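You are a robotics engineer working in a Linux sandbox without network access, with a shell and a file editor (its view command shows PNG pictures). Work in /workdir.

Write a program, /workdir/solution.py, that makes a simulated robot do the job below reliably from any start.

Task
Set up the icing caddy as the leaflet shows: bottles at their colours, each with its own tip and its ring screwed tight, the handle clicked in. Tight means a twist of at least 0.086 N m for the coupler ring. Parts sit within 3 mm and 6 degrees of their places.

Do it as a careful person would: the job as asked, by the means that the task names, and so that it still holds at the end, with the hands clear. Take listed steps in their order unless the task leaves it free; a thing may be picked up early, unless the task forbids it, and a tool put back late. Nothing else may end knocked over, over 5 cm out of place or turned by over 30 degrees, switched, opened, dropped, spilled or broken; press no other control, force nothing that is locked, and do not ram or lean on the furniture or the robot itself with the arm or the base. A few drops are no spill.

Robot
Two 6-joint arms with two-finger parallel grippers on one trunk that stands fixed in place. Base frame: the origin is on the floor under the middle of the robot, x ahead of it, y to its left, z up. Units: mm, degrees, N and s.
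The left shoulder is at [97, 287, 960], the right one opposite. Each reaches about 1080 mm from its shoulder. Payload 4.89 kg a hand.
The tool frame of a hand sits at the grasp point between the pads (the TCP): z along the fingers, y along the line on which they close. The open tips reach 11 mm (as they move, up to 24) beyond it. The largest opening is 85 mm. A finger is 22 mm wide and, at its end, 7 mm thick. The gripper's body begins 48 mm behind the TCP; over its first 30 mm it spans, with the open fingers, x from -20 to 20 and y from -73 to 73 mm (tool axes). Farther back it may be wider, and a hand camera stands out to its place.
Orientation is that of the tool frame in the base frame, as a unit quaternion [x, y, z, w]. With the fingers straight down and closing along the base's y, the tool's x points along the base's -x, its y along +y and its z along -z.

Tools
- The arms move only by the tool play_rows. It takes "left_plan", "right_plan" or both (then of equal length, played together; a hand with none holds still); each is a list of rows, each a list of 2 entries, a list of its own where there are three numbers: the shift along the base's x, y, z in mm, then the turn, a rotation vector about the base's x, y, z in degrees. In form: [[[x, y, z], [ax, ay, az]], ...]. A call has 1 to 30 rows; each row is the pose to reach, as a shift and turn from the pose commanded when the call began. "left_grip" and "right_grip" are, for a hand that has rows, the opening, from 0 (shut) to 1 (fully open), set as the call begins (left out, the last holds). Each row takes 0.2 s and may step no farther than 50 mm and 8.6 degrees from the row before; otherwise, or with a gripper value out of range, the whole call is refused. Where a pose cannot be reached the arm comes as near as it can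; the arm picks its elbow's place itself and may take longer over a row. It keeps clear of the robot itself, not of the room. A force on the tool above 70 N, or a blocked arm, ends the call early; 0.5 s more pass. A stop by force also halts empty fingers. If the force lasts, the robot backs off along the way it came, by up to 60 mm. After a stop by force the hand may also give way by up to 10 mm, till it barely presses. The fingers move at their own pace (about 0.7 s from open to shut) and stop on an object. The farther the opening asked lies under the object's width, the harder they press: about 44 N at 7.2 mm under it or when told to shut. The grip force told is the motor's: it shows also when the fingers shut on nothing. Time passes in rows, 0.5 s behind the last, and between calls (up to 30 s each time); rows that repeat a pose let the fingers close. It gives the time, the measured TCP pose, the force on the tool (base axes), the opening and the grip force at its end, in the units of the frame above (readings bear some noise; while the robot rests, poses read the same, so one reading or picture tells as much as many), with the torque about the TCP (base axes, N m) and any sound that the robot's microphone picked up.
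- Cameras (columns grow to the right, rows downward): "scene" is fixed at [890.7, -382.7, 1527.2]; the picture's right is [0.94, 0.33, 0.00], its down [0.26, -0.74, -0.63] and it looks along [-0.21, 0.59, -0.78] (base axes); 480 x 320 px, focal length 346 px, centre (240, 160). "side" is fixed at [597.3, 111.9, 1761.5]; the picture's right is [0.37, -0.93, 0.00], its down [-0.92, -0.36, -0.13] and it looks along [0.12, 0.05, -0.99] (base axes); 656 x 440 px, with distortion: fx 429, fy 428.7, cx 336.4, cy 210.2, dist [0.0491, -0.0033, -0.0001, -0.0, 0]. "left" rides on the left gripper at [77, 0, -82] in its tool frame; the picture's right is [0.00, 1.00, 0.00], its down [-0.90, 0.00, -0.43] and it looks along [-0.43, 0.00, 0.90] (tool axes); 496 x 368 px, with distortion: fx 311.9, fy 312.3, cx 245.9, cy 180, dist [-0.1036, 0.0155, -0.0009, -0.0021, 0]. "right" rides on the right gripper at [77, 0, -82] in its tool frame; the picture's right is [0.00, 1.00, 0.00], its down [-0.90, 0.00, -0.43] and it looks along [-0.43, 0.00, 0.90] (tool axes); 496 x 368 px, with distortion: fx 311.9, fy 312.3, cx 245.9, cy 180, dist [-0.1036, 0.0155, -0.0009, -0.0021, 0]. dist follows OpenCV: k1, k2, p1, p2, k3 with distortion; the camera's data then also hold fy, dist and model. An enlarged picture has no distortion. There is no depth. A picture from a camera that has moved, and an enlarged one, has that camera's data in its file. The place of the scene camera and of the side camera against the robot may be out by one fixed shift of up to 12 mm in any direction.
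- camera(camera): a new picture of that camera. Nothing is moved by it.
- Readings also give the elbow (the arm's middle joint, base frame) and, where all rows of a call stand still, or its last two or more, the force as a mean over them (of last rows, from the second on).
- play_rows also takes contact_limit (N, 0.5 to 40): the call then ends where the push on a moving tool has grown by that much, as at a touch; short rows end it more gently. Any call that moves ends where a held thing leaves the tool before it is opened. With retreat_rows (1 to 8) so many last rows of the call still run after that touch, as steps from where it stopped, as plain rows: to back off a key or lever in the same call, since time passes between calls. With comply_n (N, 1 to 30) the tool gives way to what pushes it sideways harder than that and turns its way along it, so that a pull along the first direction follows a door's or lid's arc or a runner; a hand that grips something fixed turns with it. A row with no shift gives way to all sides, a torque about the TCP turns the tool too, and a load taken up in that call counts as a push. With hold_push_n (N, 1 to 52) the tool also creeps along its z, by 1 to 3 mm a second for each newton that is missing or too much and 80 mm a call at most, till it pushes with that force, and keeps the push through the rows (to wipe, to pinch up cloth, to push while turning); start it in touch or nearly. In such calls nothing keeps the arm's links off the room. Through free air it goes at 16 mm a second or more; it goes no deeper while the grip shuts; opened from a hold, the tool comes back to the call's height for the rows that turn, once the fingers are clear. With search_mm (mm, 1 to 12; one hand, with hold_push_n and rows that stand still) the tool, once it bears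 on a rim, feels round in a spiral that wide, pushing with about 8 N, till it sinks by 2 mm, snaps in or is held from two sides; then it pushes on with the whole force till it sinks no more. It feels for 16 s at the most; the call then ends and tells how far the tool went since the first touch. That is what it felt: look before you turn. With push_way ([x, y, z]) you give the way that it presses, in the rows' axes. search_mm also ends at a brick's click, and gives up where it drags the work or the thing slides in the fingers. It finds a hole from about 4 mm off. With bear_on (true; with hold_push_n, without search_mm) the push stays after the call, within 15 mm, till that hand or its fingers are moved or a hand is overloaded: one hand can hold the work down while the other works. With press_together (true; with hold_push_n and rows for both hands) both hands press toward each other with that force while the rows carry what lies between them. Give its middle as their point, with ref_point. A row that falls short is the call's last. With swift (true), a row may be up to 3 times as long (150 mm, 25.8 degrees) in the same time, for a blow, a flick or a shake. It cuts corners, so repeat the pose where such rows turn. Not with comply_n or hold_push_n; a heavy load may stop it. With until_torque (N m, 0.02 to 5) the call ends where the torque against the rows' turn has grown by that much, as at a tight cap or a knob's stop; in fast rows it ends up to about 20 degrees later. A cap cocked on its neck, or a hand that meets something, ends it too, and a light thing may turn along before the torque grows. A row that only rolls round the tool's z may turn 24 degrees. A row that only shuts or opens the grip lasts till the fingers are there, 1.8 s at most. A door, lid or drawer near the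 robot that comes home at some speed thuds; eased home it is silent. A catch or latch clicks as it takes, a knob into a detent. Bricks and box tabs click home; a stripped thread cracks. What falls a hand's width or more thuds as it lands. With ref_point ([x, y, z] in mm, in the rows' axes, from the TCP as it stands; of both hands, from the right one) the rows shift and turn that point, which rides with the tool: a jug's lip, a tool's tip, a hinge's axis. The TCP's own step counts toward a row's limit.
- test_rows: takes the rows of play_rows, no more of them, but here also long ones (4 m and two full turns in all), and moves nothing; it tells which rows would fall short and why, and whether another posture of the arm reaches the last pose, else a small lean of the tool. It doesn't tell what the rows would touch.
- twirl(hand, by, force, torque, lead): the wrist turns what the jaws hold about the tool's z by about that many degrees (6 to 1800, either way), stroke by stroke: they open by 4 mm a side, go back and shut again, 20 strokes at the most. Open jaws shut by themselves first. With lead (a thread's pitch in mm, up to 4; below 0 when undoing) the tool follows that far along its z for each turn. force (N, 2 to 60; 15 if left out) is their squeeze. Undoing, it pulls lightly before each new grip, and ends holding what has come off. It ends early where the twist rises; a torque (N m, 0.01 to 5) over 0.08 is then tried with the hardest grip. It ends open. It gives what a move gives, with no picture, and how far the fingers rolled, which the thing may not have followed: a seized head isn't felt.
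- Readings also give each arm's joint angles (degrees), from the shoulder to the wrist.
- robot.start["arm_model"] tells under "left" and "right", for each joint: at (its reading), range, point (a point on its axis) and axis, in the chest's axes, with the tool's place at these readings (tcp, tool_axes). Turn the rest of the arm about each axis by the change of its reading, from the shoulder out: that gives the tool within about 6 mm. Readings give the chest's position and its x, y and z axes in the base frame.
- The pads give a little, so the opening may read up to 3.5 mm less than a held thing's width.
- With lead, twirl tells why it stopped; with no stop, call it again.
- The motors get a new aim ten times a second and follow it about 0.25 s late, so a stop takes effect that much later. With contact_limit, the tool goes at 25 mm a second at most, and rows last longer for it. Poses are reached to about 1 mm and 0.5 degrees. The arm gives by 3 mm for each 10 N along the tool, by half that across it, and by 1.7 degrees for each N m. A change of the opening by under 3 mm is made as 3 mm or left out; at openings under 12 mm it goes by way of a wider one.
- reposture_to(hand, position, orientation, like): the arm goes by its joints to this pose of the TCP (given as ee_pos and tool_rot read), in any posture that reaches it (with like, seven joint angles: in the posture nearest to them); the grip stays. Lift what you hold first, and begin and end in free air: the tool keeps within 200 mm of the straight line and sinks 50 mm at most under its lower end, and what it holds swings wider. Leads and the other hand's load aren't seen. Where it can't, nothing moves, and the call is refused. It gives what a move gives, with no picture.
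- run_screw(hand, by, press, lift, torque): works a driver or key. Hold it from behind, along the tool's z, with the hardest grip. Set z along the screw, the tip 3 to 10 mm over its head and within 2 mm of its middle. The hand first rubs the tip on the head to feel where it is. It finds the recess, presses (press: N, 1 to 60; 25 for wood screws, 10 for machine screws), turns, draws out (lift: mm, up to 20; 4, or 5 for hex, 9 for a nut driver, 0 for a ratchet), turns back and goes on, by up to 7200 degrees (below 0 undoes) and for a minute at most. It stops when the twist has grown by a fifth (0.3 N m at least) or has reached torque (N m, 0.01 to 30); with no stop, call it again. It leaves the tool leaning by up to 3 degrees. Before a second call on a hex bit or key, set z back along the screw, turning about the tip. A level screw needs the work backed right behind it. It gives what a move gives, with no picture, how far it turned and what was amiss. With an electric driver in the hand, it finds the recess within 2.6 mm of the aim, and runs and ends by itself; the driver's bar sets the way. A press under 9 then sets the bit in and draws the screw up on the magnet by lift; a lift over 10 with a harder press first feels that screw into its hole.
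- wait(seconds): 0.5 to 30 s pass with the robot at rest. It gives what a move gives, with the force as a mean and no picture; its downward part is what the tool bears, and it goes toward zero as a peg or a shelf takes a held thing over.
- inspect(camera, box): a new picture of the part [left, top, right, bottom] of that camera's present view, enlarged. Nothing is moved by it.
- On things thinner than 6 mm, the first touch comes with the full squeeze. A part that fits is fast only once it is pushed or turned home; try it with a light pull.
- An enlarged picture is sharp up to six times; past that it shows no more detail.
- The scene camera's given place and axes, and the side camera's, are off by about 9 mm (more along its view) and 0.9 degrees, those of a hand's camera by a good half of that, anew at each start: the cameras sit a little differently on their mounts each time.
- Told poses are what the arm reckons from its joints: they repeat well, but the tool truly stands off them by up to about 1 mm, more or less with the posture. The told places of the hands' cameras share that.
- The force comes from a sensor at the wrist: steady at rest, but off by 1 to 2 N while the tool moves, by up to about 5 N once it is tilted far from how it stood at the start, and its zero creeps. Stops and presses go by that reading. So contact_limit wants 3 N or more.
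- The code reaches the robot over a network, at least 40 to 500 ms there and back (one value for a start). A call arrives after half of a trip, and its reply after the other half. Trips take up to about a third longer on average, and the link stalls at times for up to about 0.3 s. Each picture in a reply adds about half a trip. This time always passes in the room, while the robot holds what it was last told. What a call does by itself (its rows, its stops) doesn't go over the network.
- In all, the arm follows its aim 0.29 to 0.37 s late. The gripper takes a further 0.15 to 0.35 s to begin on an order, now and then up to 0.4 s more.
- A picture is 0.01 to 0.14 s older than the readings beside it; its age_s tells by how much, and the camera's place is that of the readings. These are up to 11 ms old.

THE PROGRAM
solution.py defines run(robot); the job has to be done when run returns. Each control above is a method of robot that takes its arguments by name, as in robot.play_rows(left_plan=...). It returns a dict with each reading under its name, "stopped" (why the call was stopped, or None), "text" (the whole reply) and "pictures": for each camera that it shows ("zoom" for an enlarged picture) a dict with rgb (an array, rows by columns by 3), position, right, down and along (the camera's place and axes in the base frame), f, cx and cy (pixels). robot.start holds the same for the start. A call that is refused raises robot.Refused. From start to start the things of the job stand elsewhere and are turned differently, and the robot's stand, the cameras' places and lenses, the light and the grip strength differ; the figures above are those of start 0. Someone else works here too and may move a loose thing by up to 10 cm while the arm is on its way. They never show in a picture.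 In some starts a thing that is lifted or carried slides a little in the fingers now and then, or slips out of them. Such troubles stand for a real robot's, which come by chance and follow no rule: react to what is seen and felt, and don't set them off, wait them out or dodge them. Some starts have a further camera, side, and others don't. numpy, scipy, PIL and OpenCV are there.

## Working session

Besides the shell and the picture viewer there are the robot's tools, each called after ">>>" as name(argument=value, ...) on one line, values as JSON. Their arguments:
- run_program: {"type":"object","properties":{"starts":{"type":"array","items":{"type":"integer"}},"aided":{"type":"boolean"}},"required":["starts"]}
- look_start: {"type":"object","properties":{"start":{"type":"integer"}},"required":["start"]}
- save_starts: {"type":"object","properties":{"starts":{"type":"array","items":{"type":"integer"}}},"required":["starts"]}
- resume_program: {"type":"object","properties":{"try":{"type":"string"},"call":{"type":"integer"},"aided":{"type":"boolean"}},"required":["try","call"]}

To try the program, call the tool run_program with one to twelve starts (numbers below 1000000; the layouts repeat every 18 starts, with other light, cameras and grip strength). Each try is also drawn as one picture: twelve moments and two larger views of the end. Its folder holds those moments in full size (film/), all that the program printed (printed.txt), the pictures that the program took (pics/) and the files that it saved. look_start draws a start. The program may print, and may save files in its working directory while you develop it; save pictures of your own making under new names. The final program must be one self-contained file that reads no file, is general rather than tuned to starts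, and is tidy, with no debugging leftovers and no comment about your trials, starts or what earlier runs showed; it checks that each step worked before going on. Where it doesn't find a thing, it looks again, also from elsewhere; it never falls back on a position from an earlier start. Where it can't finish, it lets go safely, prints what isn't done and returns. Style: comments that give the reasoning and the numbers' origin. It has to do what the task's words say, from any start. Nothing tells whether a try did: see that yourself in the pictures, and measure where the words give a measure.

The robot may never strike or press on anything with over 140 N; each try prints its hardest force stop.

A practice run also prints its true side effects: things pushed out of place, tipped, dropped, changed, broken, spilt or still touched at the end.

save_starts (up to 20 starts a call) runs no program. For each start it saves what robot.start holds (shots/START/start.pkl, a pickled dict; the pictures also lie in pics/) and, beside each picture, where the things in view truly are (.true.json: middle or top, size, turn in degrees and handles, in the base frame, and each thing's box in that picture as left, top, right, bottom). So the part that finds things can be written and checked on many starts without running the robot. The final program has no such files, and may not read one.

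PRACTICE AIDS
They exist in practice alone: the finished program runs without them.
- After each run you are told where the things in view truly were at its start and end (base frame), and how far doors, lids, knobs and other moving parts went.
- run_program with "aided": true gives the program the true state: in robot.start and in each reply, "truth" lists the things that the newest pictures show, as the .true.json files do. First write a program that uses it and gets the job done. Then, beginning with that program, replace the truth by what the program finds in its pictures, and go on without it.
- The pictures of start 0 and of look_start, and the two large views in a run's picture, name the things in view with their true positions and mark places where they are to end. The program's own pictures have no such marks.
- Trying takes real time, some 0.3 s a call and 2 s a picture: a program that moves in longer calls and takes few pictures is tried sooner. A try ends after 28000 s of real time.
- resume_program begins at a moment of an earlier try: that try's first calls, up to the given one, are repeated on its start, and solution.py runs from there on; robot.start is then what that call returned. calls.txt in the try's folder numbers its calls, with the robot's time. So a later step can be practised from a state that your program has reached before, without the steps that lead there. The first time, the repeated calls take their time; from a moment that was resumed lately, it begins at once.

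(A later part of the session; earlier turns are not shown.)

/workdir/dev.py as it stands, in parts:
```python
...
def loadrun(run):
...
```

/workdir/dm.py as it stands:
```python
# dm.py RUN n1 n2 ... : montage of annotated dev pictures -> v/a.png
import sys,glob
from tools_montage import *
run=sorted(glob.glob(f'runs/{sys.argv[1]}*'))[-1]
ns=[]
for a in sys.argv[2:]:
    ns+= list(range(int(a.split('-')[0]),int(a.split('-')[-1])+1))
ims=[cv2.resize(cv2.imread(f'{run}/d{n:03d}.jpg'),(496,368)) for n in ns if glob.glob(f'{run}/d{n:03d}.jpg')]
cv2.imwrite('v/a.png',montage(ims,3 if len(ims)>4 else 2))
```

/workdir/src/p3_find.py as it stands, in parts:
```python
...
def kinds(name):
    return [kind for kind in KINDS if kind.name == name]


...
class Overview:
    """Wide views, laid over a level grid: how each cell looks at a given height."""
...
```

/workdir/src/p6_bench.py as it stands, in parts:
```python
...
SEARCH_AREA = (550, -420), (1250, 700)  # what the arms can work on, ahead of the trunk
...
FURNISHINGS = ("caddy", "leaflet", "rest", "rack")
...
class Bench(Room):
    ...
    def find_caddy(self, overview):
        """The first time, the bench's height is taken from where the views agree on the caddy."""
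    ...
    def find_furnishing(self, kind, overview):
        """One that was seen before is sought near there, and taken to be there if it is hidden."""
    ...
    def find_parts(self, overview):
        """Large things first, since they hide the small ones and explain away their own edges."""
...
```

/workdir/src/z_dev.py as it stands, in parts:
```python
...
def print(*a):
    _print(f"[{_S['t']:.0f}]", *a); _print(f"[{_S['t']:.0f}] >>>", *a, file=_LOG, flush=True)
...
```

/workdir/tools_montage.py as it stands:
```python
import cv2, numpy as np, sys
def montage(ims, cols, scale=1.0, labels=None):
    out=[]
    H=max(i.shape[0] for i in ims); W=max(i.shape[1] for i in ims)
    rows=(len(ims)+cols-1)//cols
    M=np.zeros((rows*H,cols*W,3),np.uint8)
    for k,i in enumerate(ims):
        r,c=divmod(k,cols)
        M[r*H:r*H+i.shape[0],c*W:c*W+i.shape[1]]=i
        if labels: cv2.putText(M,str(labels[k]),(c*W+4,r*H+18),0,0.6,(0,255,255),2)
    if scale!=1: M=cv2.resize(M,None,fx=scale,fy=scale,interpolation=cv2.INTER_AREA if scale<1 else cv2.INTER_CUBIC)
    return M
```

```bash
cd /workdir && for s in 2 3 11 14; do echo == $s; grep -B3 "^.* | stopped.*held thing" runs/019_start$s/log.txt | grep -v refit | cut -c1-120; done; awk -F'[][]' '$2>=642 && $2<=915' runs/019_start2/log.txt | grep -v "close .* ring\|refit caddy" | cut -c1-190
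```

```text
== 2
[614] TAKE gold tip left cost 9.9 open 32 lean 59 yaw -138 -> lean 40 yaw 15 [886.2 299.5 833.7]
[640]   in hand gold tip d [ 1.5  0.  -1.4] turn [-0.   0.2 -0. ] m 0.28->0.37 w 15.9 g 19.4 #58 TRUE d [-0.6 -0.4 -0.2]
[642]     l [725.8 354.2 825.3] F [-2.7 -1.7 -2.5] Tz -0.12 w 12.3 g 0.0 | stopped in row 7 (left hand): the held thing 
--
[1059] TAKE gold tip left cost 9.6 open 32 lean 59 yaw -125 -> lean 40 yaw -15 [885.7 300.2 833.7]
[1082]   in hand gold tip d [-0.7 -0.   0.9] turn [ 0.   1.8 -0. ] m 0.32->0.32 w 16.5 g 19.3 #109 TRUE d [-0.4  0.  -0.
[1088]     l [797.1 352.8 865.4] F [-0.5  1.2  0.3] Tz -0.02 w 11.1 g 0.0 | stopped in row 11 (left hand): the held thin
== 3
[898] TAKE pink ring left cost 5.5 open 52 lean 6 yaw -15 -> lean 6 yaw 30 [935.3 265.8 826. ]
[917]   in hand pink ring d [ 0.1  0.  -0.7] turn [-0.  -0.1 -0. ] m 0.33->0.40 w 33.7 g 26.0 #67 TRUE d [ 0.2 -0.2 -1.5
[920]     l [759.9  83.6 814.2] F [ 0.1 -0.1  0.5] Tz 0.02 w 28.8 g 0.1 | stopped in row 5 (left hand): the held thing l
== 11
[489] TAKE gold tip left cost 6.0 open 32 lean 20 yaw -15 -> lean 20 yaw -15 [837.5 200.3 834.2]
[507]   in hand gold tip d [-0.9  0.   1.5] turn [-0.   1.2 -0. ] m 0.29->0.32 w 16.5 g 20.1 #44 TRUE d [ 1.4 -0.9  0.3]
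[514]     l [884.6  65.9 929.4] F [ 0.8 -0.5  1.2] Tz -0.01 w 11.6 g 0.1 | stopped in row 7 (left hand): the held thing 
--
[946] TAKE pink ring left cost 5.5 open 52 lean 6 yaw -15 -> lean 6 yaw -16 [837.3 266.4 827.2]
[968]   in hand pink ring d [-0.3  0.   0.5] turn [-0.  -0.1 -0. ] m 0.38->0.38 w 32.7 g 19.5 #73 TRUE d [ 0.2 -0.4  0.2
[971]     l [715.   83.4 827.7] F [ 0.1 -0.6 -0.4] Tz -0.02 w 28.4 g 0.1 | stopped in row 6 (left hand): the held thing 
--
[1070] TAKE pink ring left cost 5.5 open 52 lean 6 yaw -30 -> lean 6 yaw -16 [837.6 266.1 827.5]
[1093]   in hand pink ring d [-0.5 -0.   0.6] turn [-0.  -0.2 -0. ] m 0.38->0.38 w 33.5 g 19.7 #81 TRUE d [ 0.7 -0.4  0.
[1096]     l [725.6 -59.7 832.6] F [ 1.1 -0.5 -0.2] Tz -0.02 w 28.1 g 0.1 | stopped in row 8 (left hand): the held thing
== 14
[923] TAKE green ring left cost 5.5 open 52 lean 6 yaw -15 -> lean 6 yaw -59 [836.1 199.  826.4]
[943]   in hand green ring d [-0.2  0.  -0.2] turn [-0.  -0.1  0. ] m 0.40->0.44 w 33.1 g 19.1 #70 TRUE d [-0.2  0.1 -0.
[946]     l [683.4  90.3 829.1] F [-0.2  0.   0.2] Tz -0.01 w 28.9 g 0.0 | stopped in row 6 (left hand): the held thing 
[642]     l [725.8 354.2 825.3] F [-2.7 -1.7 -2.5] Tz -0.12 w 12.3 g 0.0 | stopped in row 7 (left hand): the held thing left the tool; the commanded pose is now the measured one 
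[642] >>> Setback: the left arm was stopped: stopped in row 7 (left hand): the held thing left the tool; the commanded pose is now the measured one.
[766]   close gold tip [759.1 395.9 748.4] tilt 99 edges 0.42 colour 1.00
[766]       caddy:0.49/0.21 leaflet:0.72/0.35/0.35 rest:0.65/0.32/0.29 rack:0.60/0.36/0.30 pink ring:0.61/0.60/0.59 green ring:0.60/0.59/0.10 blue ring:0.59/0.10 pink ring:0.61/0.10 pink rin
[766] survey 3 level 739.9 wall 674 mount [ 1.4 -3.3  4.4] cpu 173
[766]       caddy [886. 300. 760.]; leaflet [1139.  349.  864.]; rest [867. 579. 757.]; rack [937.  59. 751.]; handle [867. 579. 819.]; pink ring [758. 248. 748.]; green ring [754. 170. 748.
[766] TAKE gold tip left cost 9.6 open 32 lean 59 yaw -123 -> lean 40 yaw -15 [886.4 299.7 833.7]
[779]   refit gold tip d [-0.5 -0.8  0. ] turn [-0.  -0.   0.4] m 0.35 #70
[792]   in hand gold tip d [-0.8  0.   0.7] turn [-0.   1.5  0. ] m 0.29->0.29 w 15.9 g 19.8 #71 TRUE d [-0.3 -0.1  0.3] tilt 100 (believed 100)
[802]   in hand gold tip d [ 3.   0.  -2.7] turn [-0.  -0.1 -0. ] m 0.40->0.56 w 15.9 g 20.1 #72 TRUE d [-0.2 -0.  -0. ] tilt 1 (believed 0)
[802]   refit green bottle d [-0.5  0.7  0. ] turn [-0.  -0.  -0.8] m 0.51 #74
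[816]     l [874.6 304.  871.8] F [-1.5 -1.3  2.2] Tz 0.14 w 15.9 g 19.5 | touch 
[816]   lowered 9.0
[816]   in hand gold tip d [-0. -0. -0.] turn [0. 0. 0.] m 0.52->0.52 w 15.9 g 19.5 #75 TRUE d [-3.2  0.2  2.7] tilt 1 (believed 0)
[821]   in hand gold tip d [-0.  0. -0.] turn [-0.  0. -0.] m 0.57->0.56 w 15.9 g 19.8 #76 TRUE d [-3.3 -0.3  2.7] tilt 1 (believed 0)
[821]   refit green bottle d [-0.  0.  0.] turn [0.  0.  0.1] m 0.51 #78
[836]     l [874.8 303.4 871.6] F [-1.4 -0.8  2. ] Tz 0.08 w 15.9 g 19.6 | touch 
[836]   lowered 8.7
[836]   in hand gold tip d [-0. -0. -0.] turn [0. 0. 0.] m 0.52->0.52 w 15.9 g 19.6 #79 TRUE d [-3.3 -0.2  2.5] tilt 2 (believed 0)
[841]   in hand gold tip d [-0. -0. -0.] turn [0. 0. 0.] m 0.57->0.56 w 15.9 g 20.1 #80 TRUE d [-2.6 -0.1  2.9] tilt 1 (believed 0)
[841]   refit green bottle d [-0. -0.  0.] turn [0.  0.  0.1] m 0.50 #82
[855]     l [876.4 303.4 871.4] F [-1.2 -1.   1.3] Tz 0.11 w 15.9 g 19.9 | touch 
[855]   lowered 8.5
[855]   in hand gold tip d [-0.  0. -0.] turn [ 0.  0. -0.] m 0.52->0.52 w 15.9 g 19.9 #83 TRUE d [-3.6 -0.2  2.6] tilt 2 (believed 0)
[860]   in hand gold tip d [-0. -0. -0.] turn [0. 0. 0.] m 0.55->0.54 w 15.9 g 20.5 #84 TRUE d [-3.4  0.7  2.7] tilt 2 (believed 0)
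[860]   refit green bottle d [-0. -0. -0.] turn [-0.  -0.  -0.1] m 0.50 #86
[873]     l [873.  302.8 871. ] F [-1.6 -1.   0.7] Tz 0.13 w 15.9 g 20.2 | touch 
[873]   lowered 8.3
[873]   in hand gold tip d [-0.  0. -0.] turn [0. 0. 0.] m 0.52->0.52 w 15.9 g 20.2 #87 TRUE d [-3.3  0.3  1.9] tilt 2 (believed 0)
[878]   in hand gold tip d [-0.  0. -0.] turn [0. 0. 0.] m 0.58->0.57 w 15.9 g 19.9 #88 TRUE d [-3.  -0.2  2.5] tilt 2 (believed 0)
[878]   refit green bottle d [-0.1  0.1  0. ] turn [-0. -0. -0.] m 0.49 #90
[892]     l [874.6 305.  871.3] F [-1.4 -1.2  1.8] Tz 0.13 w 15.9 g 20.3 | touch 
[892]   lowered 8.4
[892]   in hand gold tip d [-0.  0. -0.] turn [0. 0. 0.] m 0.50->0.51 w 15.9 g 20.3 #91 TRUE d [-3.4  0.3  2.4] tilt 3 (believed 0)
[897]   in hand gold tip d [0. 0. 0.] turn [0. 0. 0.] m 0.56->0.56 w 15.9 g 19.7 #92 TRUE d [-3.2  0.3  2.8] tilt 2 (believed 0)
[897]   refit green bottle d [0.1 0.  0. ] turn [0. 0. 0.] m 0.51 #94
[910]     l [875.2 301.5 871.6] F [-1.4 -1.   2. ] Tz 0.11 w 15.9 g 20.0 | touch 
[910]   lowered 8.8
[910]   in hand gold tip d [-0.  0. -0.] turn [ 0.  0. -0.] m 0.52->0.52 w 15.9 g 20.0 #95 TRUE d [-2.9 -0.5  2.3] tilt 2 (believed 0)
[913] >>> Setback: the gold tip didn't go into its place.
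```

```bash
cd /workdir && ls runs/019_start8 | grep -v jpg; cat runs/019_start8/printed.txt | tail -5; tail -3 runs/019_start8/log.txt | cut -c1-200; tail -2 runs/019_start8/calls.txt | cut -c1-300; for s in 3 7 10; do grep "survey\|  caddy \[" runs/019_start$s/log.txt | grep -o "pink ring \[[^]]*\]\|blue ring \[[^]]*\]\|green ring \[[^]]*\]\|silver tip \[[^]]*\]" | tr '\n' ' '; echo; done; python dm.py 019_start2 71 72 75 76
```

```text
calls.txt
film
film.png
log.txt
pics
printed.txt
solution.py
[114]   close blue ring [ 727.2 -110.3  748.3] tilt 180 edges 0.20 colour 0.49
[114]   close blue ring [ 723.8 -118.   756.8] tilt 90 edges 0.15 colour 0.40
[128]   close black tip [799.6  22.4 756.8] tilt 0 edges 0.55 colour 1.00
35 128.0 s play_rows
36 128.2 s inspect
pink ring [847.  73. 748.] green ring [881. -21. 748.] blue ring [781. -80. 748.] silver tip [988. -42. 766.] pink ring [762.  82. 748.] green ring [882. -21. 748.] pink ring [762.  83. 748.] green ring [882. -21. 748.] 
pink ring [718. -44. 749.] green ring [753.  58. 749.] blue ring [744. 123. 749.] silver tip [957. -35. 767.] pink ring [749. 216. 749.] green ring [718. -44. 749.] blue ring [753.  58. 749.] 
pink ring [713.  43. 748.] green ring [773.  74. 748.] blue ring [676. 117. 748.] silver tip [798. -14. 757.] pink ring [713.  43. 748.] green ring [676. 117. 748.] blue ring [773.  74. 748.] silver tip [745. -40. 757.] 
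```

View /workdir/v/a.png

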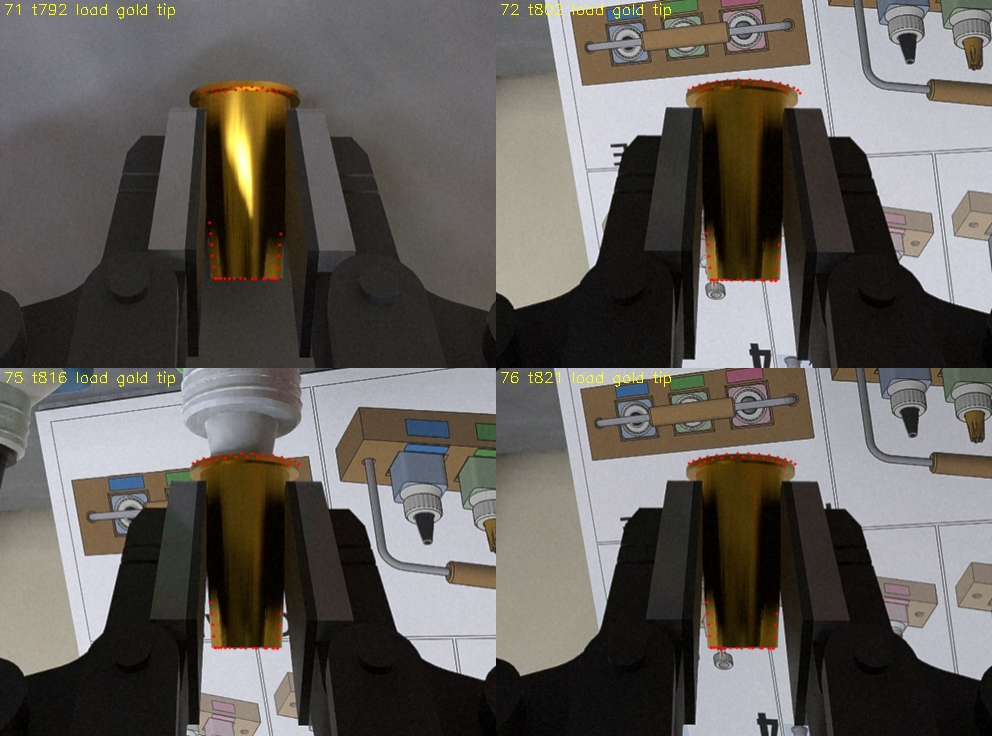

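```bash
cd /workdir && free -m; nproc; cat /sys/fs/cgroup/memory.max /sys/fs/cgroup/memory.peak /sys/fs/cgroup/memory.events 2>/dev/null; dmesg 2>/dev/null | tail -3; cat > t_mem.py <<'E'
from dev import *
import resource
mem=lambda: resource.getrusage(resource.RUSAGE_SELF).ru_maxrss//1024
V,job=loadrun('019_start14'); b=job.bench; W=V[:9]; C=V[9:21]; del V
print('loaded',mem())
b.things={}; b.level=None
t0=time.time(); cad=b.find_caddy(Overview(W[:7],*SEARCH_AREA)); b.level=740; b.things['caddy']=cad; print('caddy',mem(),time.time()-t0)
ov=Overview(W,*SEARCH_AREA)
for n in FURNISHINGS[1:]: b.find_furnishing(*kinds(n),ov); print(n,mem(),round(time.time()-t0))
def cv(arm,thing,count,margin): 
    print('  close',thing.name,mem(),round(time.time()-t0)); r=C[:2]; del C[:2]; return r
b.close_views=cv
b.find_parts(ov); print(mem(),time.time()-t0, [len(v.cache) for v in W])
E
python t_mem.py
```

```text
               total        used        free      shared  buff/cache   available
Mem:            3984         332        3347          13         531        3652
Swap:              0           0           0
2
loaded 141
caddy 279 3.206033229827881
leaflet 288 5
rest 300 9
rack 300 12
  close pink ring 372 21
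  close green ring 419 26
  close blue ring 419 30
  close black tip 475 34
  close gold tip 523 37
  close silver tip 529 42
536 42.022725105285645 [15, 17, 17, 15, 17, 15, 15, 16, 16]
```

```bash
cd /workdir && wc -l src/*.py && cat build.sh && cat src/p1_shapes.py
```

```text
  267 src/p1_shapes.py
  319 src/p2_view.py
  189 src/p3_find.py
  158 src/p4_arm.py
  259 src/p5_plan.py
  207 src/p6_bench.py
  314 src/p7_job.py
   96 src/z_dev.py
 1809 total
#!/bin/bash
# build.sh [final]
cd /workdir
python - "$1" <<'PY'
import glob,sys
parts=[open(f).read().strip('\n') for f in sorted(glob.glob('src/p*.py'))]
text='\n\n\n'.join(parts)+'\n'
if sys.argv[1]!='final': text+=open('src/z_dev.py').read()
open('solution.py','w').write(text)
PY
python -c "import runpy; runpy.run_path('solution.py')" && wc -l solution.py
import contextlib
import itertools

import cv2
import numpy as np
from scipy import ndimage
from scipy.spatial.transform import Rotation

X, Y, Z = np.eye(3)


# ---------------------------------------------------------------------------------------------
# Poses: 4 x 4 matrices, in mm and degrees
# ---------------------------------------------------------------------------------------------

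def unit(v):
    v = np.asarray(v, float)
    return v / np.maximum(np.linalg.norm(v, axis=-1, keepdims=True), 1e-9)


def frame(axes=np.eye(3), at=(0, 0, 0)):
    pose = np.eye(4)
    pose[:3, :3], pose[:3, 3] = axes, at
    return pose


def shift(*by):
    return frame(at=np.ravel(by))


def turn(axis, degrees, about=(0, 0, 0)):
    axes = Rotation.from_rotvec(unit(axis) * degrees, degrees=True).as_matrix()
    return frame(axes, about - axes @ about)


def inverse(pose):
    return frame(pose[:3, :3].T, -pose[:3, :3].T @ pose[:3, 3])


def carry(pose, points):
    return np.asarray(points, float) @ pose[:3, :3].T + pose[:3, 3]


def rotation_vector(pose):
    return Rotation.from_matrix(pose[:3, :3]).as_rotvec(degrees=True)


def angle_between(a, b):
    return np.degrees(np.arccos(np.clip(np.sum(unit(a) * unit(b), -1), -1, 1)))


def heading(v):
    return np.degrees(np.arctan2(v[1], v[0]))


def wrap(degrees, period=360):
    return (degrees + period / 2) % period - period / 2


def lattice(*ranges):
    return np.stack(np.meshgrid(*ranges, indexing="ij"), -1).reshape(-1, len(ranges)).astype(float)


# ---------------------------------------------------------------------------------------------
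# Shapes. A solid tells how far points are from it (for clearance and for what hides what) and
# which edges a camera at `eye` may see of it, as points with tangents.
# ---------------------------------------------------------------------------------------------

def line(a, b, pitch):
    """Points along an edge; its very ends are left out, where other edges meet it."""
    a, b = np.asarray(a, float), np.asarray(b, float)
    n = max(1, int(np.linalg.norm(b - a) / pitch))
    share = (np.arange(n) + 1) / (n + 1)
    return a + share[:, None] * (b - a), np.tile(unit(b - a), (n, 1))


def circle(centre, radius, pitch):
    angle = np.linspace(0, 2 * np.pi, max(10, int(2 * np.pi * radius / pitch)), endpoint=False)
    out = np.c_[np.cos(angle), np.sin(angle), 0 * angle]
    return centre + radius * out, np.cross(Z, out)


def rectangle(centre, half_u, half_v, pitch):
    corners = [np.add(centre, np.multiply(half_u, i) + np.multiply(half_v, j))
               for i, j in ((-1, -1), (1, -1), (1, 1), (-1, 1))]
    return [line(corners[k - 1], corners[k], pitch) for k in range(4)]


def flanks(a, b, radius, eye, pitch):
    """Both outlines of a round bar from a to b."""
    points, tangents = line(a, b, pitch)
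    side = radius * unit(np.cross(tangents, eye - points))
    return [(points + side, tangents), (points - side, tangents)] if radius else [(points, tangents)]


class Block:
    def __init__(self, centre, size, rounding=0.0):
        self.centre, self.rounding = np.array(centre, float), rounding
        self.half = np.array(size) / 2 - rounding

    def distance(self, points):
        q = np.abs(points - self.centre) - self.half
        return np.linalg.norm(np.maximum(q, 0), axis=-1) + np.minimum(q.max(-1), 0) - self.rounding

    def edges(self, eye, pitch):
        corners = lattice((-1, 1), (-1, 1), (-1, 1))
        return [edge for a, b in itertools.combinations(corners, 2) if np.sum(a != b) == 1
                for edge in flanks(self.centre + a * self.half, self.centre + b * self.half,
                                   self.rounding, eye, pitch)]


class Sheet(Block):
    """A block of which only the upper face is real; the depth stands for whatever props it up."""

    def edges(self, eye, pitch):
        return rectangle(self.centre + self.half * Z, self.half * X, self.half * Y, pitch)


class Bar:
    def __init__(self, a, b, radius):
        self.a, self.b, self.radius = np.array(a, float), np.array(b, float), radius

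    def distance(self, points):
        along = self.b - self.a
        share = np.clip((points - self.a) @ along / (along @ along), 0, 1)
        return np.linalg.norm(points - self.a - share[..., None] * along, axis=-1) - self.radius

    def edges(self, eye, pitch):
        return flanks(self.a, self.b, self.radius, eye, pitch)


class Lathe:
    """A profile of (radius, height) pairs turned about an axis; `rims` are its sharp circles."""

    def __init__(self, profile, rims, pose=np.eye(4)):
        self.profile, self.rims, self.pose = np.array(profile, float), rims, pose
        self.back = inverse(pose)

    def distance(self, points):
        local = carry(self.back, points)
        r, z = np.hypot(local[..., 0], local[..., 1]), local[..., 2]
        nearest, inside = np.full(r.shape, np.inf), np.zeros(r.shape, bool)
        for (r0, z0), (r1, z1) in zip(self.profile, self.profile[1:]):
            dr, dz = r1 - r0, z1 - z0
            share = np.clip(((r - r0) * dr + (z - z0) * dz) / (dr * dr + dz * dz), 0, 1)
            nearest = np.minimum(nearest, (r - r0 - share * dr) ** 2 + (z - z0 - share * dz) ** 2)
            if dz:
                inside ^= ((z0 > z) != (z1 > z)) & (r < r0 + (z - z0) * dr / dz)
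        return np.where(inside, -1, 1) * np.sqrt(nearest)

    def edges(self, eye, pitch):
        eye = carry(self.back, eye)
        found = [circle(z * Z, r, pitch) for r, z in self.profile[list(self.rims)]]
        for (r0, z0), (r1, z1) in zip(self.profile, self.profile[1:]):
            if z1 - z0 < 3:
                continue
            # A cone's outline lies where its normal is square to the line of sight.
            cosine = (r0 + (r1 - r0) / (z1 - z0) * (eye[2] - z0)) / max(np.hypot(*eye[:2]), 1e-6)
            if abs(cosine) < 0.9:
                for angle in np.arctan2(eye[1], eye[0]) + np.arccos(cosine) * np.array([-1, 1]):
                    out = np.array([np.cos(angle), np.sin(angle), 0])
                    found.append(line(r0 * out + z0 * Z, r1 * out + z1 * Z, pitch))
        return [(carry(self.pose, p), t @ self.pose[:3, :3].T) for p, t in found]


class Shape:
    """Solids, drawn edges (`marks`) and, as `bounds`, the corners of a box round it all."""

    def __init__(self, solids, low, high, pitch, marks=()):
        self.solids, self.pitch, self.marks = solids, pitch, list(marks)
        self.box = Block(np.add(low, high) / 2, np.subtract(high, low))
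        self.bounds = lattice(*zip(low, high))

    def distance(self, points, exact_within=25):
        result = self.box.distance(points)
        near = result < exact_within
        if near.any() and self.solids:
            result[near] = np.min([solid.distance(points[near]) for solid in self.solids], 0)
        return result

    def edges(self, eye):
        found = self.marks + [edge for solid in self.solids for edge in solid.edges(eye, self.pitch)]
        return np.vstack([p for p, _ in found]), np.vstack([t for _, t in found])


# The parts' dimensions, as measured on them. Each frame has its origin under the part's middle.
POCKET_X = {"pink": 66.0, "green": 0.0, "blue": -66.0}  # caddy: x along it, y to the colour labels
CADDY_TOP, POCKET_FLOOR, LABEL_Y = 40.0, 12.0, 33.0
LEG_X, LEG_DEPTH = 113.0, 20.0      # the handle's legs and the caddy's holes for them
GRIP_Z, REST_FLOOR = 140.0, 4.0     # the wooden grip over the legs' ends; the ends in the rest
BODY_TOP, NECK_TOP, BOTTLE_TOP = 60.0, 82.0, 91.0
TIP_HEIGHT, RING_HEIGHT, RACK_TOP = 34.0, 17.0, 10.0
RING_STARTS, RING_HOME = 75.0, 69.0  # the ring's lower edge on the bottle: two turns apart
THREAD_PITCH = 3.0
TIP_OF = {"pink": "silver", "green": "gold", "blue": "black"}  # the leaflet's step 3

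CADDY = Shape(
    [Block((0, 0, 22), (260, 84, 35))], (-130, -42, 0), (130, 42, 40), 5,
    [edge for x in POCKET_X.values()
     for edge in rectangle((x, LABEL_Y, 40.3), 20.1 * X, 6.6 * Y, 3)
     + rectangle((x, 42.1, 22.8), 20.2 * X, 9.9 * Z, 4)])
BOTTLE = Shape(
    [Block((0, 0, 30.2), (41.2, 41.2, 60.4), 2.5),
     Lathe([(0, 55), (19.5, 55), (19.5, 60.6), (12.7, 68), (12.5, 81.7), (7.8, 81.7), (5.8, 91.3),
            (0, 91.3)], (2, 4, 6))],
    (-21, -21, 0), (21, 21, 91), 3)
RING = Shape(
    [Lathe([(13.4, 0), (17, 0), (17, 15.5), (15.6, 17.1), (9.75, 17.1), (9.75, 14), (13.4, 14),
            (13.4, 0)], (0, 1, 3, 4))],
    (-17, -17, 0), (17, 17, 17), 2.5)
TIPS = {name: Shape(
    [Lathe([(0, 0), (11.25, 0), (11.25, 1), (9.2, 1), (8.15, 12.8), (nose, 34.2), (0, 34.2)], (2, 3, 5))],
    (-11, -11, 0), (11, 11, 34), 2) for name, nose in (("silver", 2.0), ("gold", 5.7), ("black", 4.0))}
RACK = Shape(
    [Block((0, 0, 5), (150, 47.4, 10), 2.3)]
    + [Lathe([(0, 9), (6.6, 9), (4.5, 22), (0, 22)], (2,), shift(x, 0, 0)) for x in (-50, 0, 50)],
    (-75, -24, 0), (75, 24, 22), 4)
REST = Shape([Block((0, 0, 16.5), (270.4, 50.4, 33))], (-135, -25, 0), (135, 25, 34), 6)
LEAFLET = Shape([Sheet((0, 0, -20), (421, 300, 40))], (-210, -150, -40), (210, 150, 0), 10)
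LEAFLET_STANCE = shift(0, 0, 4) @ turn(X, 60.2) @ shift(0, 150, 0)  # it leans back from its lower edge
HANDLE = Shape(
    [Lathe([(0, -50), (9.5, -50), (10.9, -48), (10.9, 48), (9.5, 50), (0, 50)], (1, 4),
           shift(0, 0, GRIP_Z) @ turn(Y, 90)),
     Bar((-97, 0, GRIP_Z), (97, 0, GRIP_Z), 4)]
    + [Bar((s * x0, 0, z0), (s * x1, 0, z1), 4) for s in (-1, 1)
       for x0, z0, x1, z1 in ((LEG_X, 4, LEG_X, 123), (LEG_X, 123, 108, 135), (108, 135, 97, GRIP_Z))],
    (-118, -11, 0), (118, 11, 151), 5)


def tipped(shape, tilt, lowest):
    """The shape tipped over about its y, its middle over the origin and `lowest` on the ground."""
    pose = turn(Y, tilt) @ shift(-shape.box.centre)
    return shift(0, 0, -carry(pose, lowest)[2]) @ pose


def fallen_tip(shape):
    """A fallen tip lies on its flange and on its nose, or on its waist if that touches first."""
    flange, waist, nose = shape.solids[0].profile[[2, 4, 5]]
    slope = min((flange[0] - r) / (z - flange[1]) for r, z in (waist, nose))
    return tipped(shape, 90 + np.degrees(np.arctan(slope)), (flange[0], 0, flange[1]))


LYING = {BOTTLE: tipped(BOTTLE, 90, (20.6, 0, 30)), RING: tipped(RING, 90, (17, 0, 8)),
         **{shape: fallen_tip(shape) for shape in TIPS.values()}}
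RING_FLIPPED = tipped(RING, 180, (0, 0, RING_HEIGHT))


class Thing:
    def __init__(self, name, shape, pose):
        self.name, self.shape, self.pose = name, shape, pose

    @property
    def middle(self):
        return carry(self.pose, self.shape.box.centre)

    @property
    def tilt(self):
        return angle_between(self.pose[:3, 2], Z)

    def at(self, pose):
        return Thing(self.name, self.shape, pose)

    def distance(self, points, exact_within=25):
        return self.shape.distance(carry(inverse(self.pose), points), exact_within)
```

```bash
cd /workdir && cat src/p2_view.py
```

```text
# ---------------------------------------------------------------------------------------------
# The hand and its camera (tool frame)
# ---------------------------------------------------------------------------------------------

CAMERA_TILT = 25.5  # the camera looks this far from the tool's z, towards the fingers
NOMINAL_MOUNT = shift(77, 0, -82) @ turn(Y, -CAMERA_TILT) @ turn(Z, 90)


def finger_reach(opening):
    """How far the fingers' ends lie beyond the TCP; they swing forward as they shut."""
    return np.interp(opening, (0, 20, 34, 45, 60, 85), (23.8, 24.1, 23.1, 21.8, 19.0, 10.8))


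def finger_parts(opening):
    """Corners of each finger's pad, of the metal behind it and of its links."""
    inner, end = opening / 2, finger_reach(opening)
    pad = lattice((-11, 11), (inner, inner + 7), (end - 38, end))
    back = lattice((-8, 8), (inner + 7, inner + 14), (end - 40, end - 8))
    links = np.vstack([lattice((-19, 19), (inner + 1, inner + 16), (end - 37,)),
                       lattice((-15, 15), (inner + 32,), (end - 44,)),
                       lattice((-19, 19), (8, 68), (-72,))])
    return [part * (1, side, 1) for part in (pad, back, links) for side in (-1, 1)]


def pad_edges(side):
    """The clear edges of a fully open finger's pad: of its light flank and of its dark face."""
    corners = np.array([(10.1, 50.0, -26), (10.1, 50.0, 9.1), (10.1, 43.1, 9.1), (10.1, 44.8, -26),
                        (10.1, 44.8, 9.1), (5.0, 43.1, 12.0), (-11.7, 43.1, 12.0), (-11.7, 43.1, -24)])
    corners *= (1, side, 1)
    return [line(corners[a], corners[b], 1.2) for a, b in ((0, 1), (1, 2), (3, 4), (5, 6), (6, 7))]


OPEN_PADS = Thing("pads", Shape([], (0, 0, 0), (0, 0, 0), 1, pad_edges(-1) + pad_edges(1)), np.eye(4))


class Eye:
    """What is learnt about one hand's camera: how it sits, and the bench's grey in its pictures."""

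    def __init__(self):
        self.mount, self.grey, self.calibrated = NOMINAL_MOUNT, None, False


class View:
    """One picture from a hand, with the tool's pose and opening as it was taken."""

    def __init__(self, picture, tool, opening, eye):
        self.picture, self.rgb = picture, picture["rgb"]
        self.tool, self.opening, self.eye = tool, opening, eye
        self.focal = np.array([picture["f"], picture.get("fy", picture["f"])])
        self.centre = np.array([picture["cx"], picture["cy"]]) - 0.5  # pixel 0 spans 0 to 1
        self.dist = picture.get("dist")
        self.size = np.array(self.rgb.shape[1::-1])
        self.cache, self.known = {}, []

    def without(self, things):
        """The same picture with the things masked out, to look for what they don't explain."""
        other = View(self.picture, self.tool, self.opening, self.eye)
        other.known = list(things)
        return other

    @property
    def pose(self):
        return self.tool @ self.eye.mount

    def project(self, points, pose=None):
        local = carry(inverse(self.pose if pose is None else pose), points)
        xy = local[..., :2] / np.maximum(local[..., 2:], 1.0)
        if self.dist is not None:
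            k1, k2, p1, p2, k3 = self.dist
            x, y = xy[..., 0], xy[..., 1]
            r2 = np.minimum(x * x + y * y, 2.0)  # the polynomial holds only inside the picture
            radial = 1 + r2 * (k1 + r2 * (k2 + r2 * k3))
            xy = np.stack([x * radial + 2 * p1 * x * y + p2 * (r2 + 2 * x * x),
                           y * radial + p1 * (r2 + 2 * y * y) + 2 * p2 * x * y], -1)
        return xy * self.focal + self.centre

    def pixels_per_mm(self, point):
        return self.focal[0] / max(carry(inverse(self.pose), point)[2], 20.0)

    def cached(self, key, make):
        if key not in self.cache:
            self.cache[key] = make()
        return self.cache[key]

    def unmasked(self):
        """1 where the picture shows the room, 0 on the hand's own fingers and along the border."""
        def make():
            mask = np.ones(self.rgb.shape[:2], np.uint8)
            for part in [] if self.opening is None else finger_parts(self.opening):
                between = np.vstack([part * s + part[k] * (1 - s)
                                     for k in range(len(part)) for s in (0.33, 1)])
                pixels = self.project(carry(self.tool, between)).clip(-5000, 5000)
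                cv2.fillConvexPoly(mask, cv2.convexHull(pixels.astype(np.int32)), 0)
            margin = int(0.8 * self.pixels_per_mm(self.tool[:3, 3])) + 1
            mask = cv2.erode(mask, np.ones((2 * margin + 1,) * 2, np.uint8), borderValue=0)
            for thing in self.known:
                edges = thing.shape.edges(carry(inverse(thing.pose), self.pose[:3, 3]))[0]
                hull = cv2.convexHull(self.project(carry(thing.pose, edges)).clip(-5000, 5000).astype(np.int32))
                cv2.polylines(cv2.fillConvexPoly(mask, hull, 0), [hull], True, 0, 7)
            return mask.astype("f4")
        return self.cached(("mask", self.eye.calibrated), make)

    def shows(self, pixels):
        return sample(self.unmasked(), pixels) > 0.99

    def colour(self, blur=0.7):
        """The picture in units of the bench's grey, which takes out brightness and colour cast."""
        return self.cached(("colour", blur), lambda: cv2.GaussianBlur(
            (self.rgb / self.eye.grey).astype("f4"), (0, 0), blur))

    def looks(self, name):
        """How much, from 0 to 1, each pixel looks like the named colour."""
        return self.cached(("looks", name), lambda: colour_class(self, name).astype("f4"))

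    def slopes(self, blur):
        """The colour gradient's products (xx, xy, yy), scaled so that a step reads as its height."""
        def make():
            image = np.sqrt(self.colour(blur)) * 2.5 * np.hypot(blur, 0.8)
            gx, gy = (cv2.Sobel(image, -1, i, 1 - i) / 8 for i in (1, 0))
            products = np.dstack([(gx * gx).sum(2), (gx * gy).sum(2), (gy * gy).sum(2)])
            return products * self.unmasked()[..., None]
        return self.cached(("slopes", blur), make)


def ramp(values, none, full):
    return np.clip((values - none) / (full - none), 0, 1)


HUES = {"pink": -32, "green": 114, "blue": -155, "wood": 38, "gold": 48}  # measured on the parts


def colour_class(view, name):
    """Hue and saturation are taken from logarithms, where shade doesn't change them.

    Against the bench (brightness 0.8 to 1.4), white parts measure 1.5 to 2.7 and the black tip
    about 0.4. Coloured parts have a saturation of 0.3 to 1.1, grey ones of less than 0.15.
    """
    image = view.colour()
    red, green, blue = np.moveaxis(np.log(image + 0.01), -1, 0)
    bright, coloured = image.max(2), ramp(np.ptp([red, green, blue], axis=0), 0.16, 0.32)
    if name in HUES:
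        hue = np.degrees(np.arctan2((green - blue) * 0.866, red - (green + blue) / 2))
        return coloured * ramp(abs(wrap(hue - HUES[name])), 32, 18) * ramp(bright, 0.3, 0.5)
    if name in ("busy", "calm"):  # the silver tip mirrors the bench; only its sharp detail shows it
        xx, _, yy = np.moveaxis(view.slopes(1.0), -1, 0)
        busy = ramp(cv2.GaussianBlur(np.sqrt(xx + yy).clip(0, 0.4), (0, 0), 2.5), 0.05, 0.2)
        return busy if name == "busy" else 1 - busy
    white = (1 - coloured) * ramp(bright, 1.3, 1.6)
    return {"white": white, "not white": 1 - white, "black": ramp(bright, 0.65, 0.45),
            "silver": (1 - coloured) * ramp(bright, 0.3, 0.5) * ramp(bright, 2.1, 1.5),
            "clutter": np.maximum(ramp(bright, 1.6, 1.8), coloured * ramp(bright, 0.6, 0.8))}[name]


def sample(image, pixels):
    """The image's values at any array of pixel positions; 0 outside it."""
    flat = np.asarray(pixels, "f4").reshape(-1, 2).clip(-9, 9000)
    rows = np.resize(flat, (len(flat) // 1024 + 1, 1024, 2))  # remap wants a picture-like array
    values = cv2.remap(image, rows, None, cv2.INTER_LINEAR).reshape((-1,) + image.shape[2:])
    return values[:len(flat)].reshape(np.shape(pixels)[:-1] + image.shape[2:])


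# ---------------------------------------------------------------------------------------------
# Fitting a shape's edges to pictures
# ---------------------------------------------------------------------------------------------

SIGHT_STEPS = np.cumsum(np.linspace(0.8, 14, 22))  # finer near the edge, out to 160 mm


def hidden(points, eye, things):
    """Which points the things hide from a camera at `eye`."""
    way = points[:, None] + SIGHT_STEPS[:, None] * unit(eye - points)[:, None]
    result = np.zeros(len(points), bool)
    if len(points):
        low, high = way.min((0, 1)), way.max((0, 1))
        for thing in things:
            corners = carry(thing.pose, thing.shape.bounds)
            if np.all(corners.min(0) < high) and np.all(corners.max(0) > low):
                result |= (thing.distance(way, 0) < -0.2).any(1)
    return result


def seen_edges(thing, view, others=()):
    """The thing's edge points that the view should show, and their normals in the picture."""
    eye = view.pose[:3, 3]
    points, tangents = thing.shape.edges(carry(inverse(thing.pose), eye))
    points, tangents = carry(thing.pose, points), tangents @ thing.pose[:3, :3].T
    pixels = view.project(points)
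    along = view.project(points + 0.1 * tangents) - pixels
    keep = view.shows(pixels)
    keep[keep] = ~hidden(points[keep], eye, [thing, *others])
    return points[keep], unit(along[keep])[:, ::-1] * (1, -1)


def edge_evidence(view, pixels, normals, blur):
    """Near 1 on a clear edge of that direction, 0 on a plain surface, below 0 across an edge."""
    xx, xy, yy = np.moveaxis(sample(view.slopes(blur), pixels), -1, 0)
    across = xx * normals[:, 0] ** 2 + 2 * xy * normals[:, 0] * normals[:, 1] + yy * normals[:, 1] ** 2
    across, along = np.sqrt(np.maximum(across, 0)), np.sqrt(np.maximum(xx + yy - across, 0))
    return (across - along) / (across + along + 0.08)  # 0.08: a few times the cameras' grain


def matches(thing, views, others, offsets, slack):
    """Mean edge evidence for the thing at each of the offsets, give or take `slack` mm."""
    total, count = np.zeros(len(offsets)), 15.0  # a few edge points alone are not to convince
    for view in views:
        points, normals = seen_edges(thing, view, others)
        if len(points):
            blur = 1.5 ** round(np.log(max(1.0, slack * view.pixels_per_mm(thing.middle))) / np.log(1.5))
            total += edge_evidence(view, view.project(points + offsets[:, None]), normals, blur).sum(1)
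            count += len(points)
    return total / count


def match(thing, views, others=()):
    return matches(thing, views, others, np.zeros((1, 3)), 0.4)[0]


def nearest_edges(view, pixels, normals, reach):
    """For each pixel, the way along its normal to the likeliest edge, and that edge's weight."""
    steps = np.arange(-np.ceil(reach) - 2, np.ceil(reach) + 2.1, 0.5)
    across = pixels[:, None] + steps[:, None] * normals[:, None]
    aside = normals[:, None, ::-1] * (1.5, -1.5)
    profile = sum(sample(view.colour(), across + k * aside) for k in (-1, 0, 1)) / 3
    slope = np.linalg.norm(profile[:, 4:] - profile[:, :-4], axis=-1)
    slope *= view.shows(across)[:, 2:-2]
    steps = steps[2:-2]
    inner = slope[:, 1:-1]
    peaks = np.sqrt(inner) * (inner >= slope[:, :-2]) * (inner > slope[:, 2:])
    k = 1 + np.argmax(peaks * np.exp(-(steps[1:-1] / reach) ** 2), 1)
    before, top, after = (slope[np.arange(len(k)), k + d] for d in (-1, 0, 1))
    between = np.clip(0.5 * (after - before) / np.maximum(2 * top - before - after, 1e-6), -1, 1)
    return steps[k] + 0.5 * between, peaks.any(1) * top ** 2 / (top ** 2 + 0.08 ** 2)


def nudge(pose, ways, amounts, pivot):
    """The pose moved along and turned about axes: `ways` holds (is it a turn, axis) pairs."""
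    for (turns, axis), amount in zip(ways, amounts):
        pose = (turn(axis, amount, pivot) if turns else shift(amount * axis)) @ pose
    return pose


SLIDE = [(False, X), (False, Y)]
SWIVEL = SLIDE + [(True, Z)]
RISE = [(False, Z)]
TILT = [(True, X), (True, Y)]
ANY_WAY = SWIVEL + RISE + TILT


def edge_equations(thing, view, ways, mount_ways, others, within):
    """Per edge point: how it moves with each way, how far the picture's edge is, and a weight."""
    points, normals = seen_edges(thing, view, others)
    if not len(points):
        return np.zeros((0, len(ways) + len(mount_ways) + 2))
    pixels = view.project(points)
    reach = max(within * view.pixels_per_mm(thing.middle), 1.5)
    miss, weight = nearest_edges(view, pixels, normals, reach)
    moved = [view.project(carry(nudge(np.eye(4), [way], [0.01], thing.middle), points)) for way in ways]
    moved += [view.project(points, view.pose @ nudge(np.eye(4), [way], [0.01], 0 * Z))
              for way in mount_ways]
    rates = [((m - pixels) * normals).sum(1) / 0.01 for m in moved]
    return np.column_stack([np.array(rates + [miss]).T / reach, weight])


def solve_robustly(equations):
    """Least squares with Cauchy weights, so that stray edges lose their say."""
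    rates, misses, weights = equations[:, :-2], equations[:, -2], equations[:, -1]
    step = np.zeros(rates.shape[1])
    for _ in range(5):
        w = weights / (1 + ((misses - rates @ step) / 0.35) ** 2)
        step = np.linalg.solve(rates.T @ (w[:, None] * rates) + 0.02 * np.eye(len(step)),
                               rates.T @ (w * misses))
    return step


def fit(thing, views, ways, others=(), reach=3.0):
    """The thing moved, in the given ways, until its edges lie on the pictures' edges.

    Edges are sought within `reach` mm, then ever nearer.
    """
    for within in np.geomspace(reach, 0.6, 7):
        step = solve_robustly(np.vstack([edge_equations(thing, view, ways, [], others, within)
                                         for view in views]))
        thing = thing.at(nudge(thing.pose, ways, step, thing.middle))
    return thing


def finger_gauge(views):
    """A picture of the open fingers alone, in the tool's frame: the room blurs away in the median."""
    alone = dict(views[0].picture, rgb=np.median([view.rgb for view in views], 0))
    return View(alone, np.eye(4), None, views[0].eye)


def calibrate_on_fingers(views):
    """Shifts the camera's mount till the pads are where the pictures show them."""
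    pads, gauge, eye = OPEN_PADS, finger_gauge(views), views[0].eye
    offsets = lattice(*[np.arange(-18, 18.1, 1.5)] * 3)  # thrice the error that the mount may have
    seen = pads.at(shift(offsets[np.argmax(matches(pads, [gauge], (), offsets, slack=0.8))]))
    seen = fit(seen, [gauge], SLIDE + RISE, reach=1.5)
    eye.mount, eye.calibrated = inverse(seen.pose) @ eye.mount, True
    return match(pads, [gauge])


def calibrate_on_thing(thing, views, gauge_views, others=()):
    """Solves for the whole mount and an upright thing's pose together; returns the thing.

    The pads fix where the camera is; the thing, seen from well-turned poses, fixes how it is turned.
    """
    pads, gauge, ways = OPEN_PADS, finger_gauge(gauge_views), SWIVEL + RISE
    for within in np.geomspace(4, 0.6, 9):
        on_pads = edge_equations(pads, gauge, ways, ANY_WAY, (), min(within, 1))
        on_pads[:, :len(ways)] = 0
        step = solve_robustly(np.vstack(
            [on_pads] + [edge_equations(thing, view, ways, ANY_WAY, others, within) for view in views]))
        thing = thing.at(nudge(thing.pose, ways, step[:len(ways)], thing.middle))
        gauge.eye.mount = gauge.eye.mount @ nudge(np.eye(4), ANY_WAY, step[len(ways):], 0 * Z)
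    return thing
```

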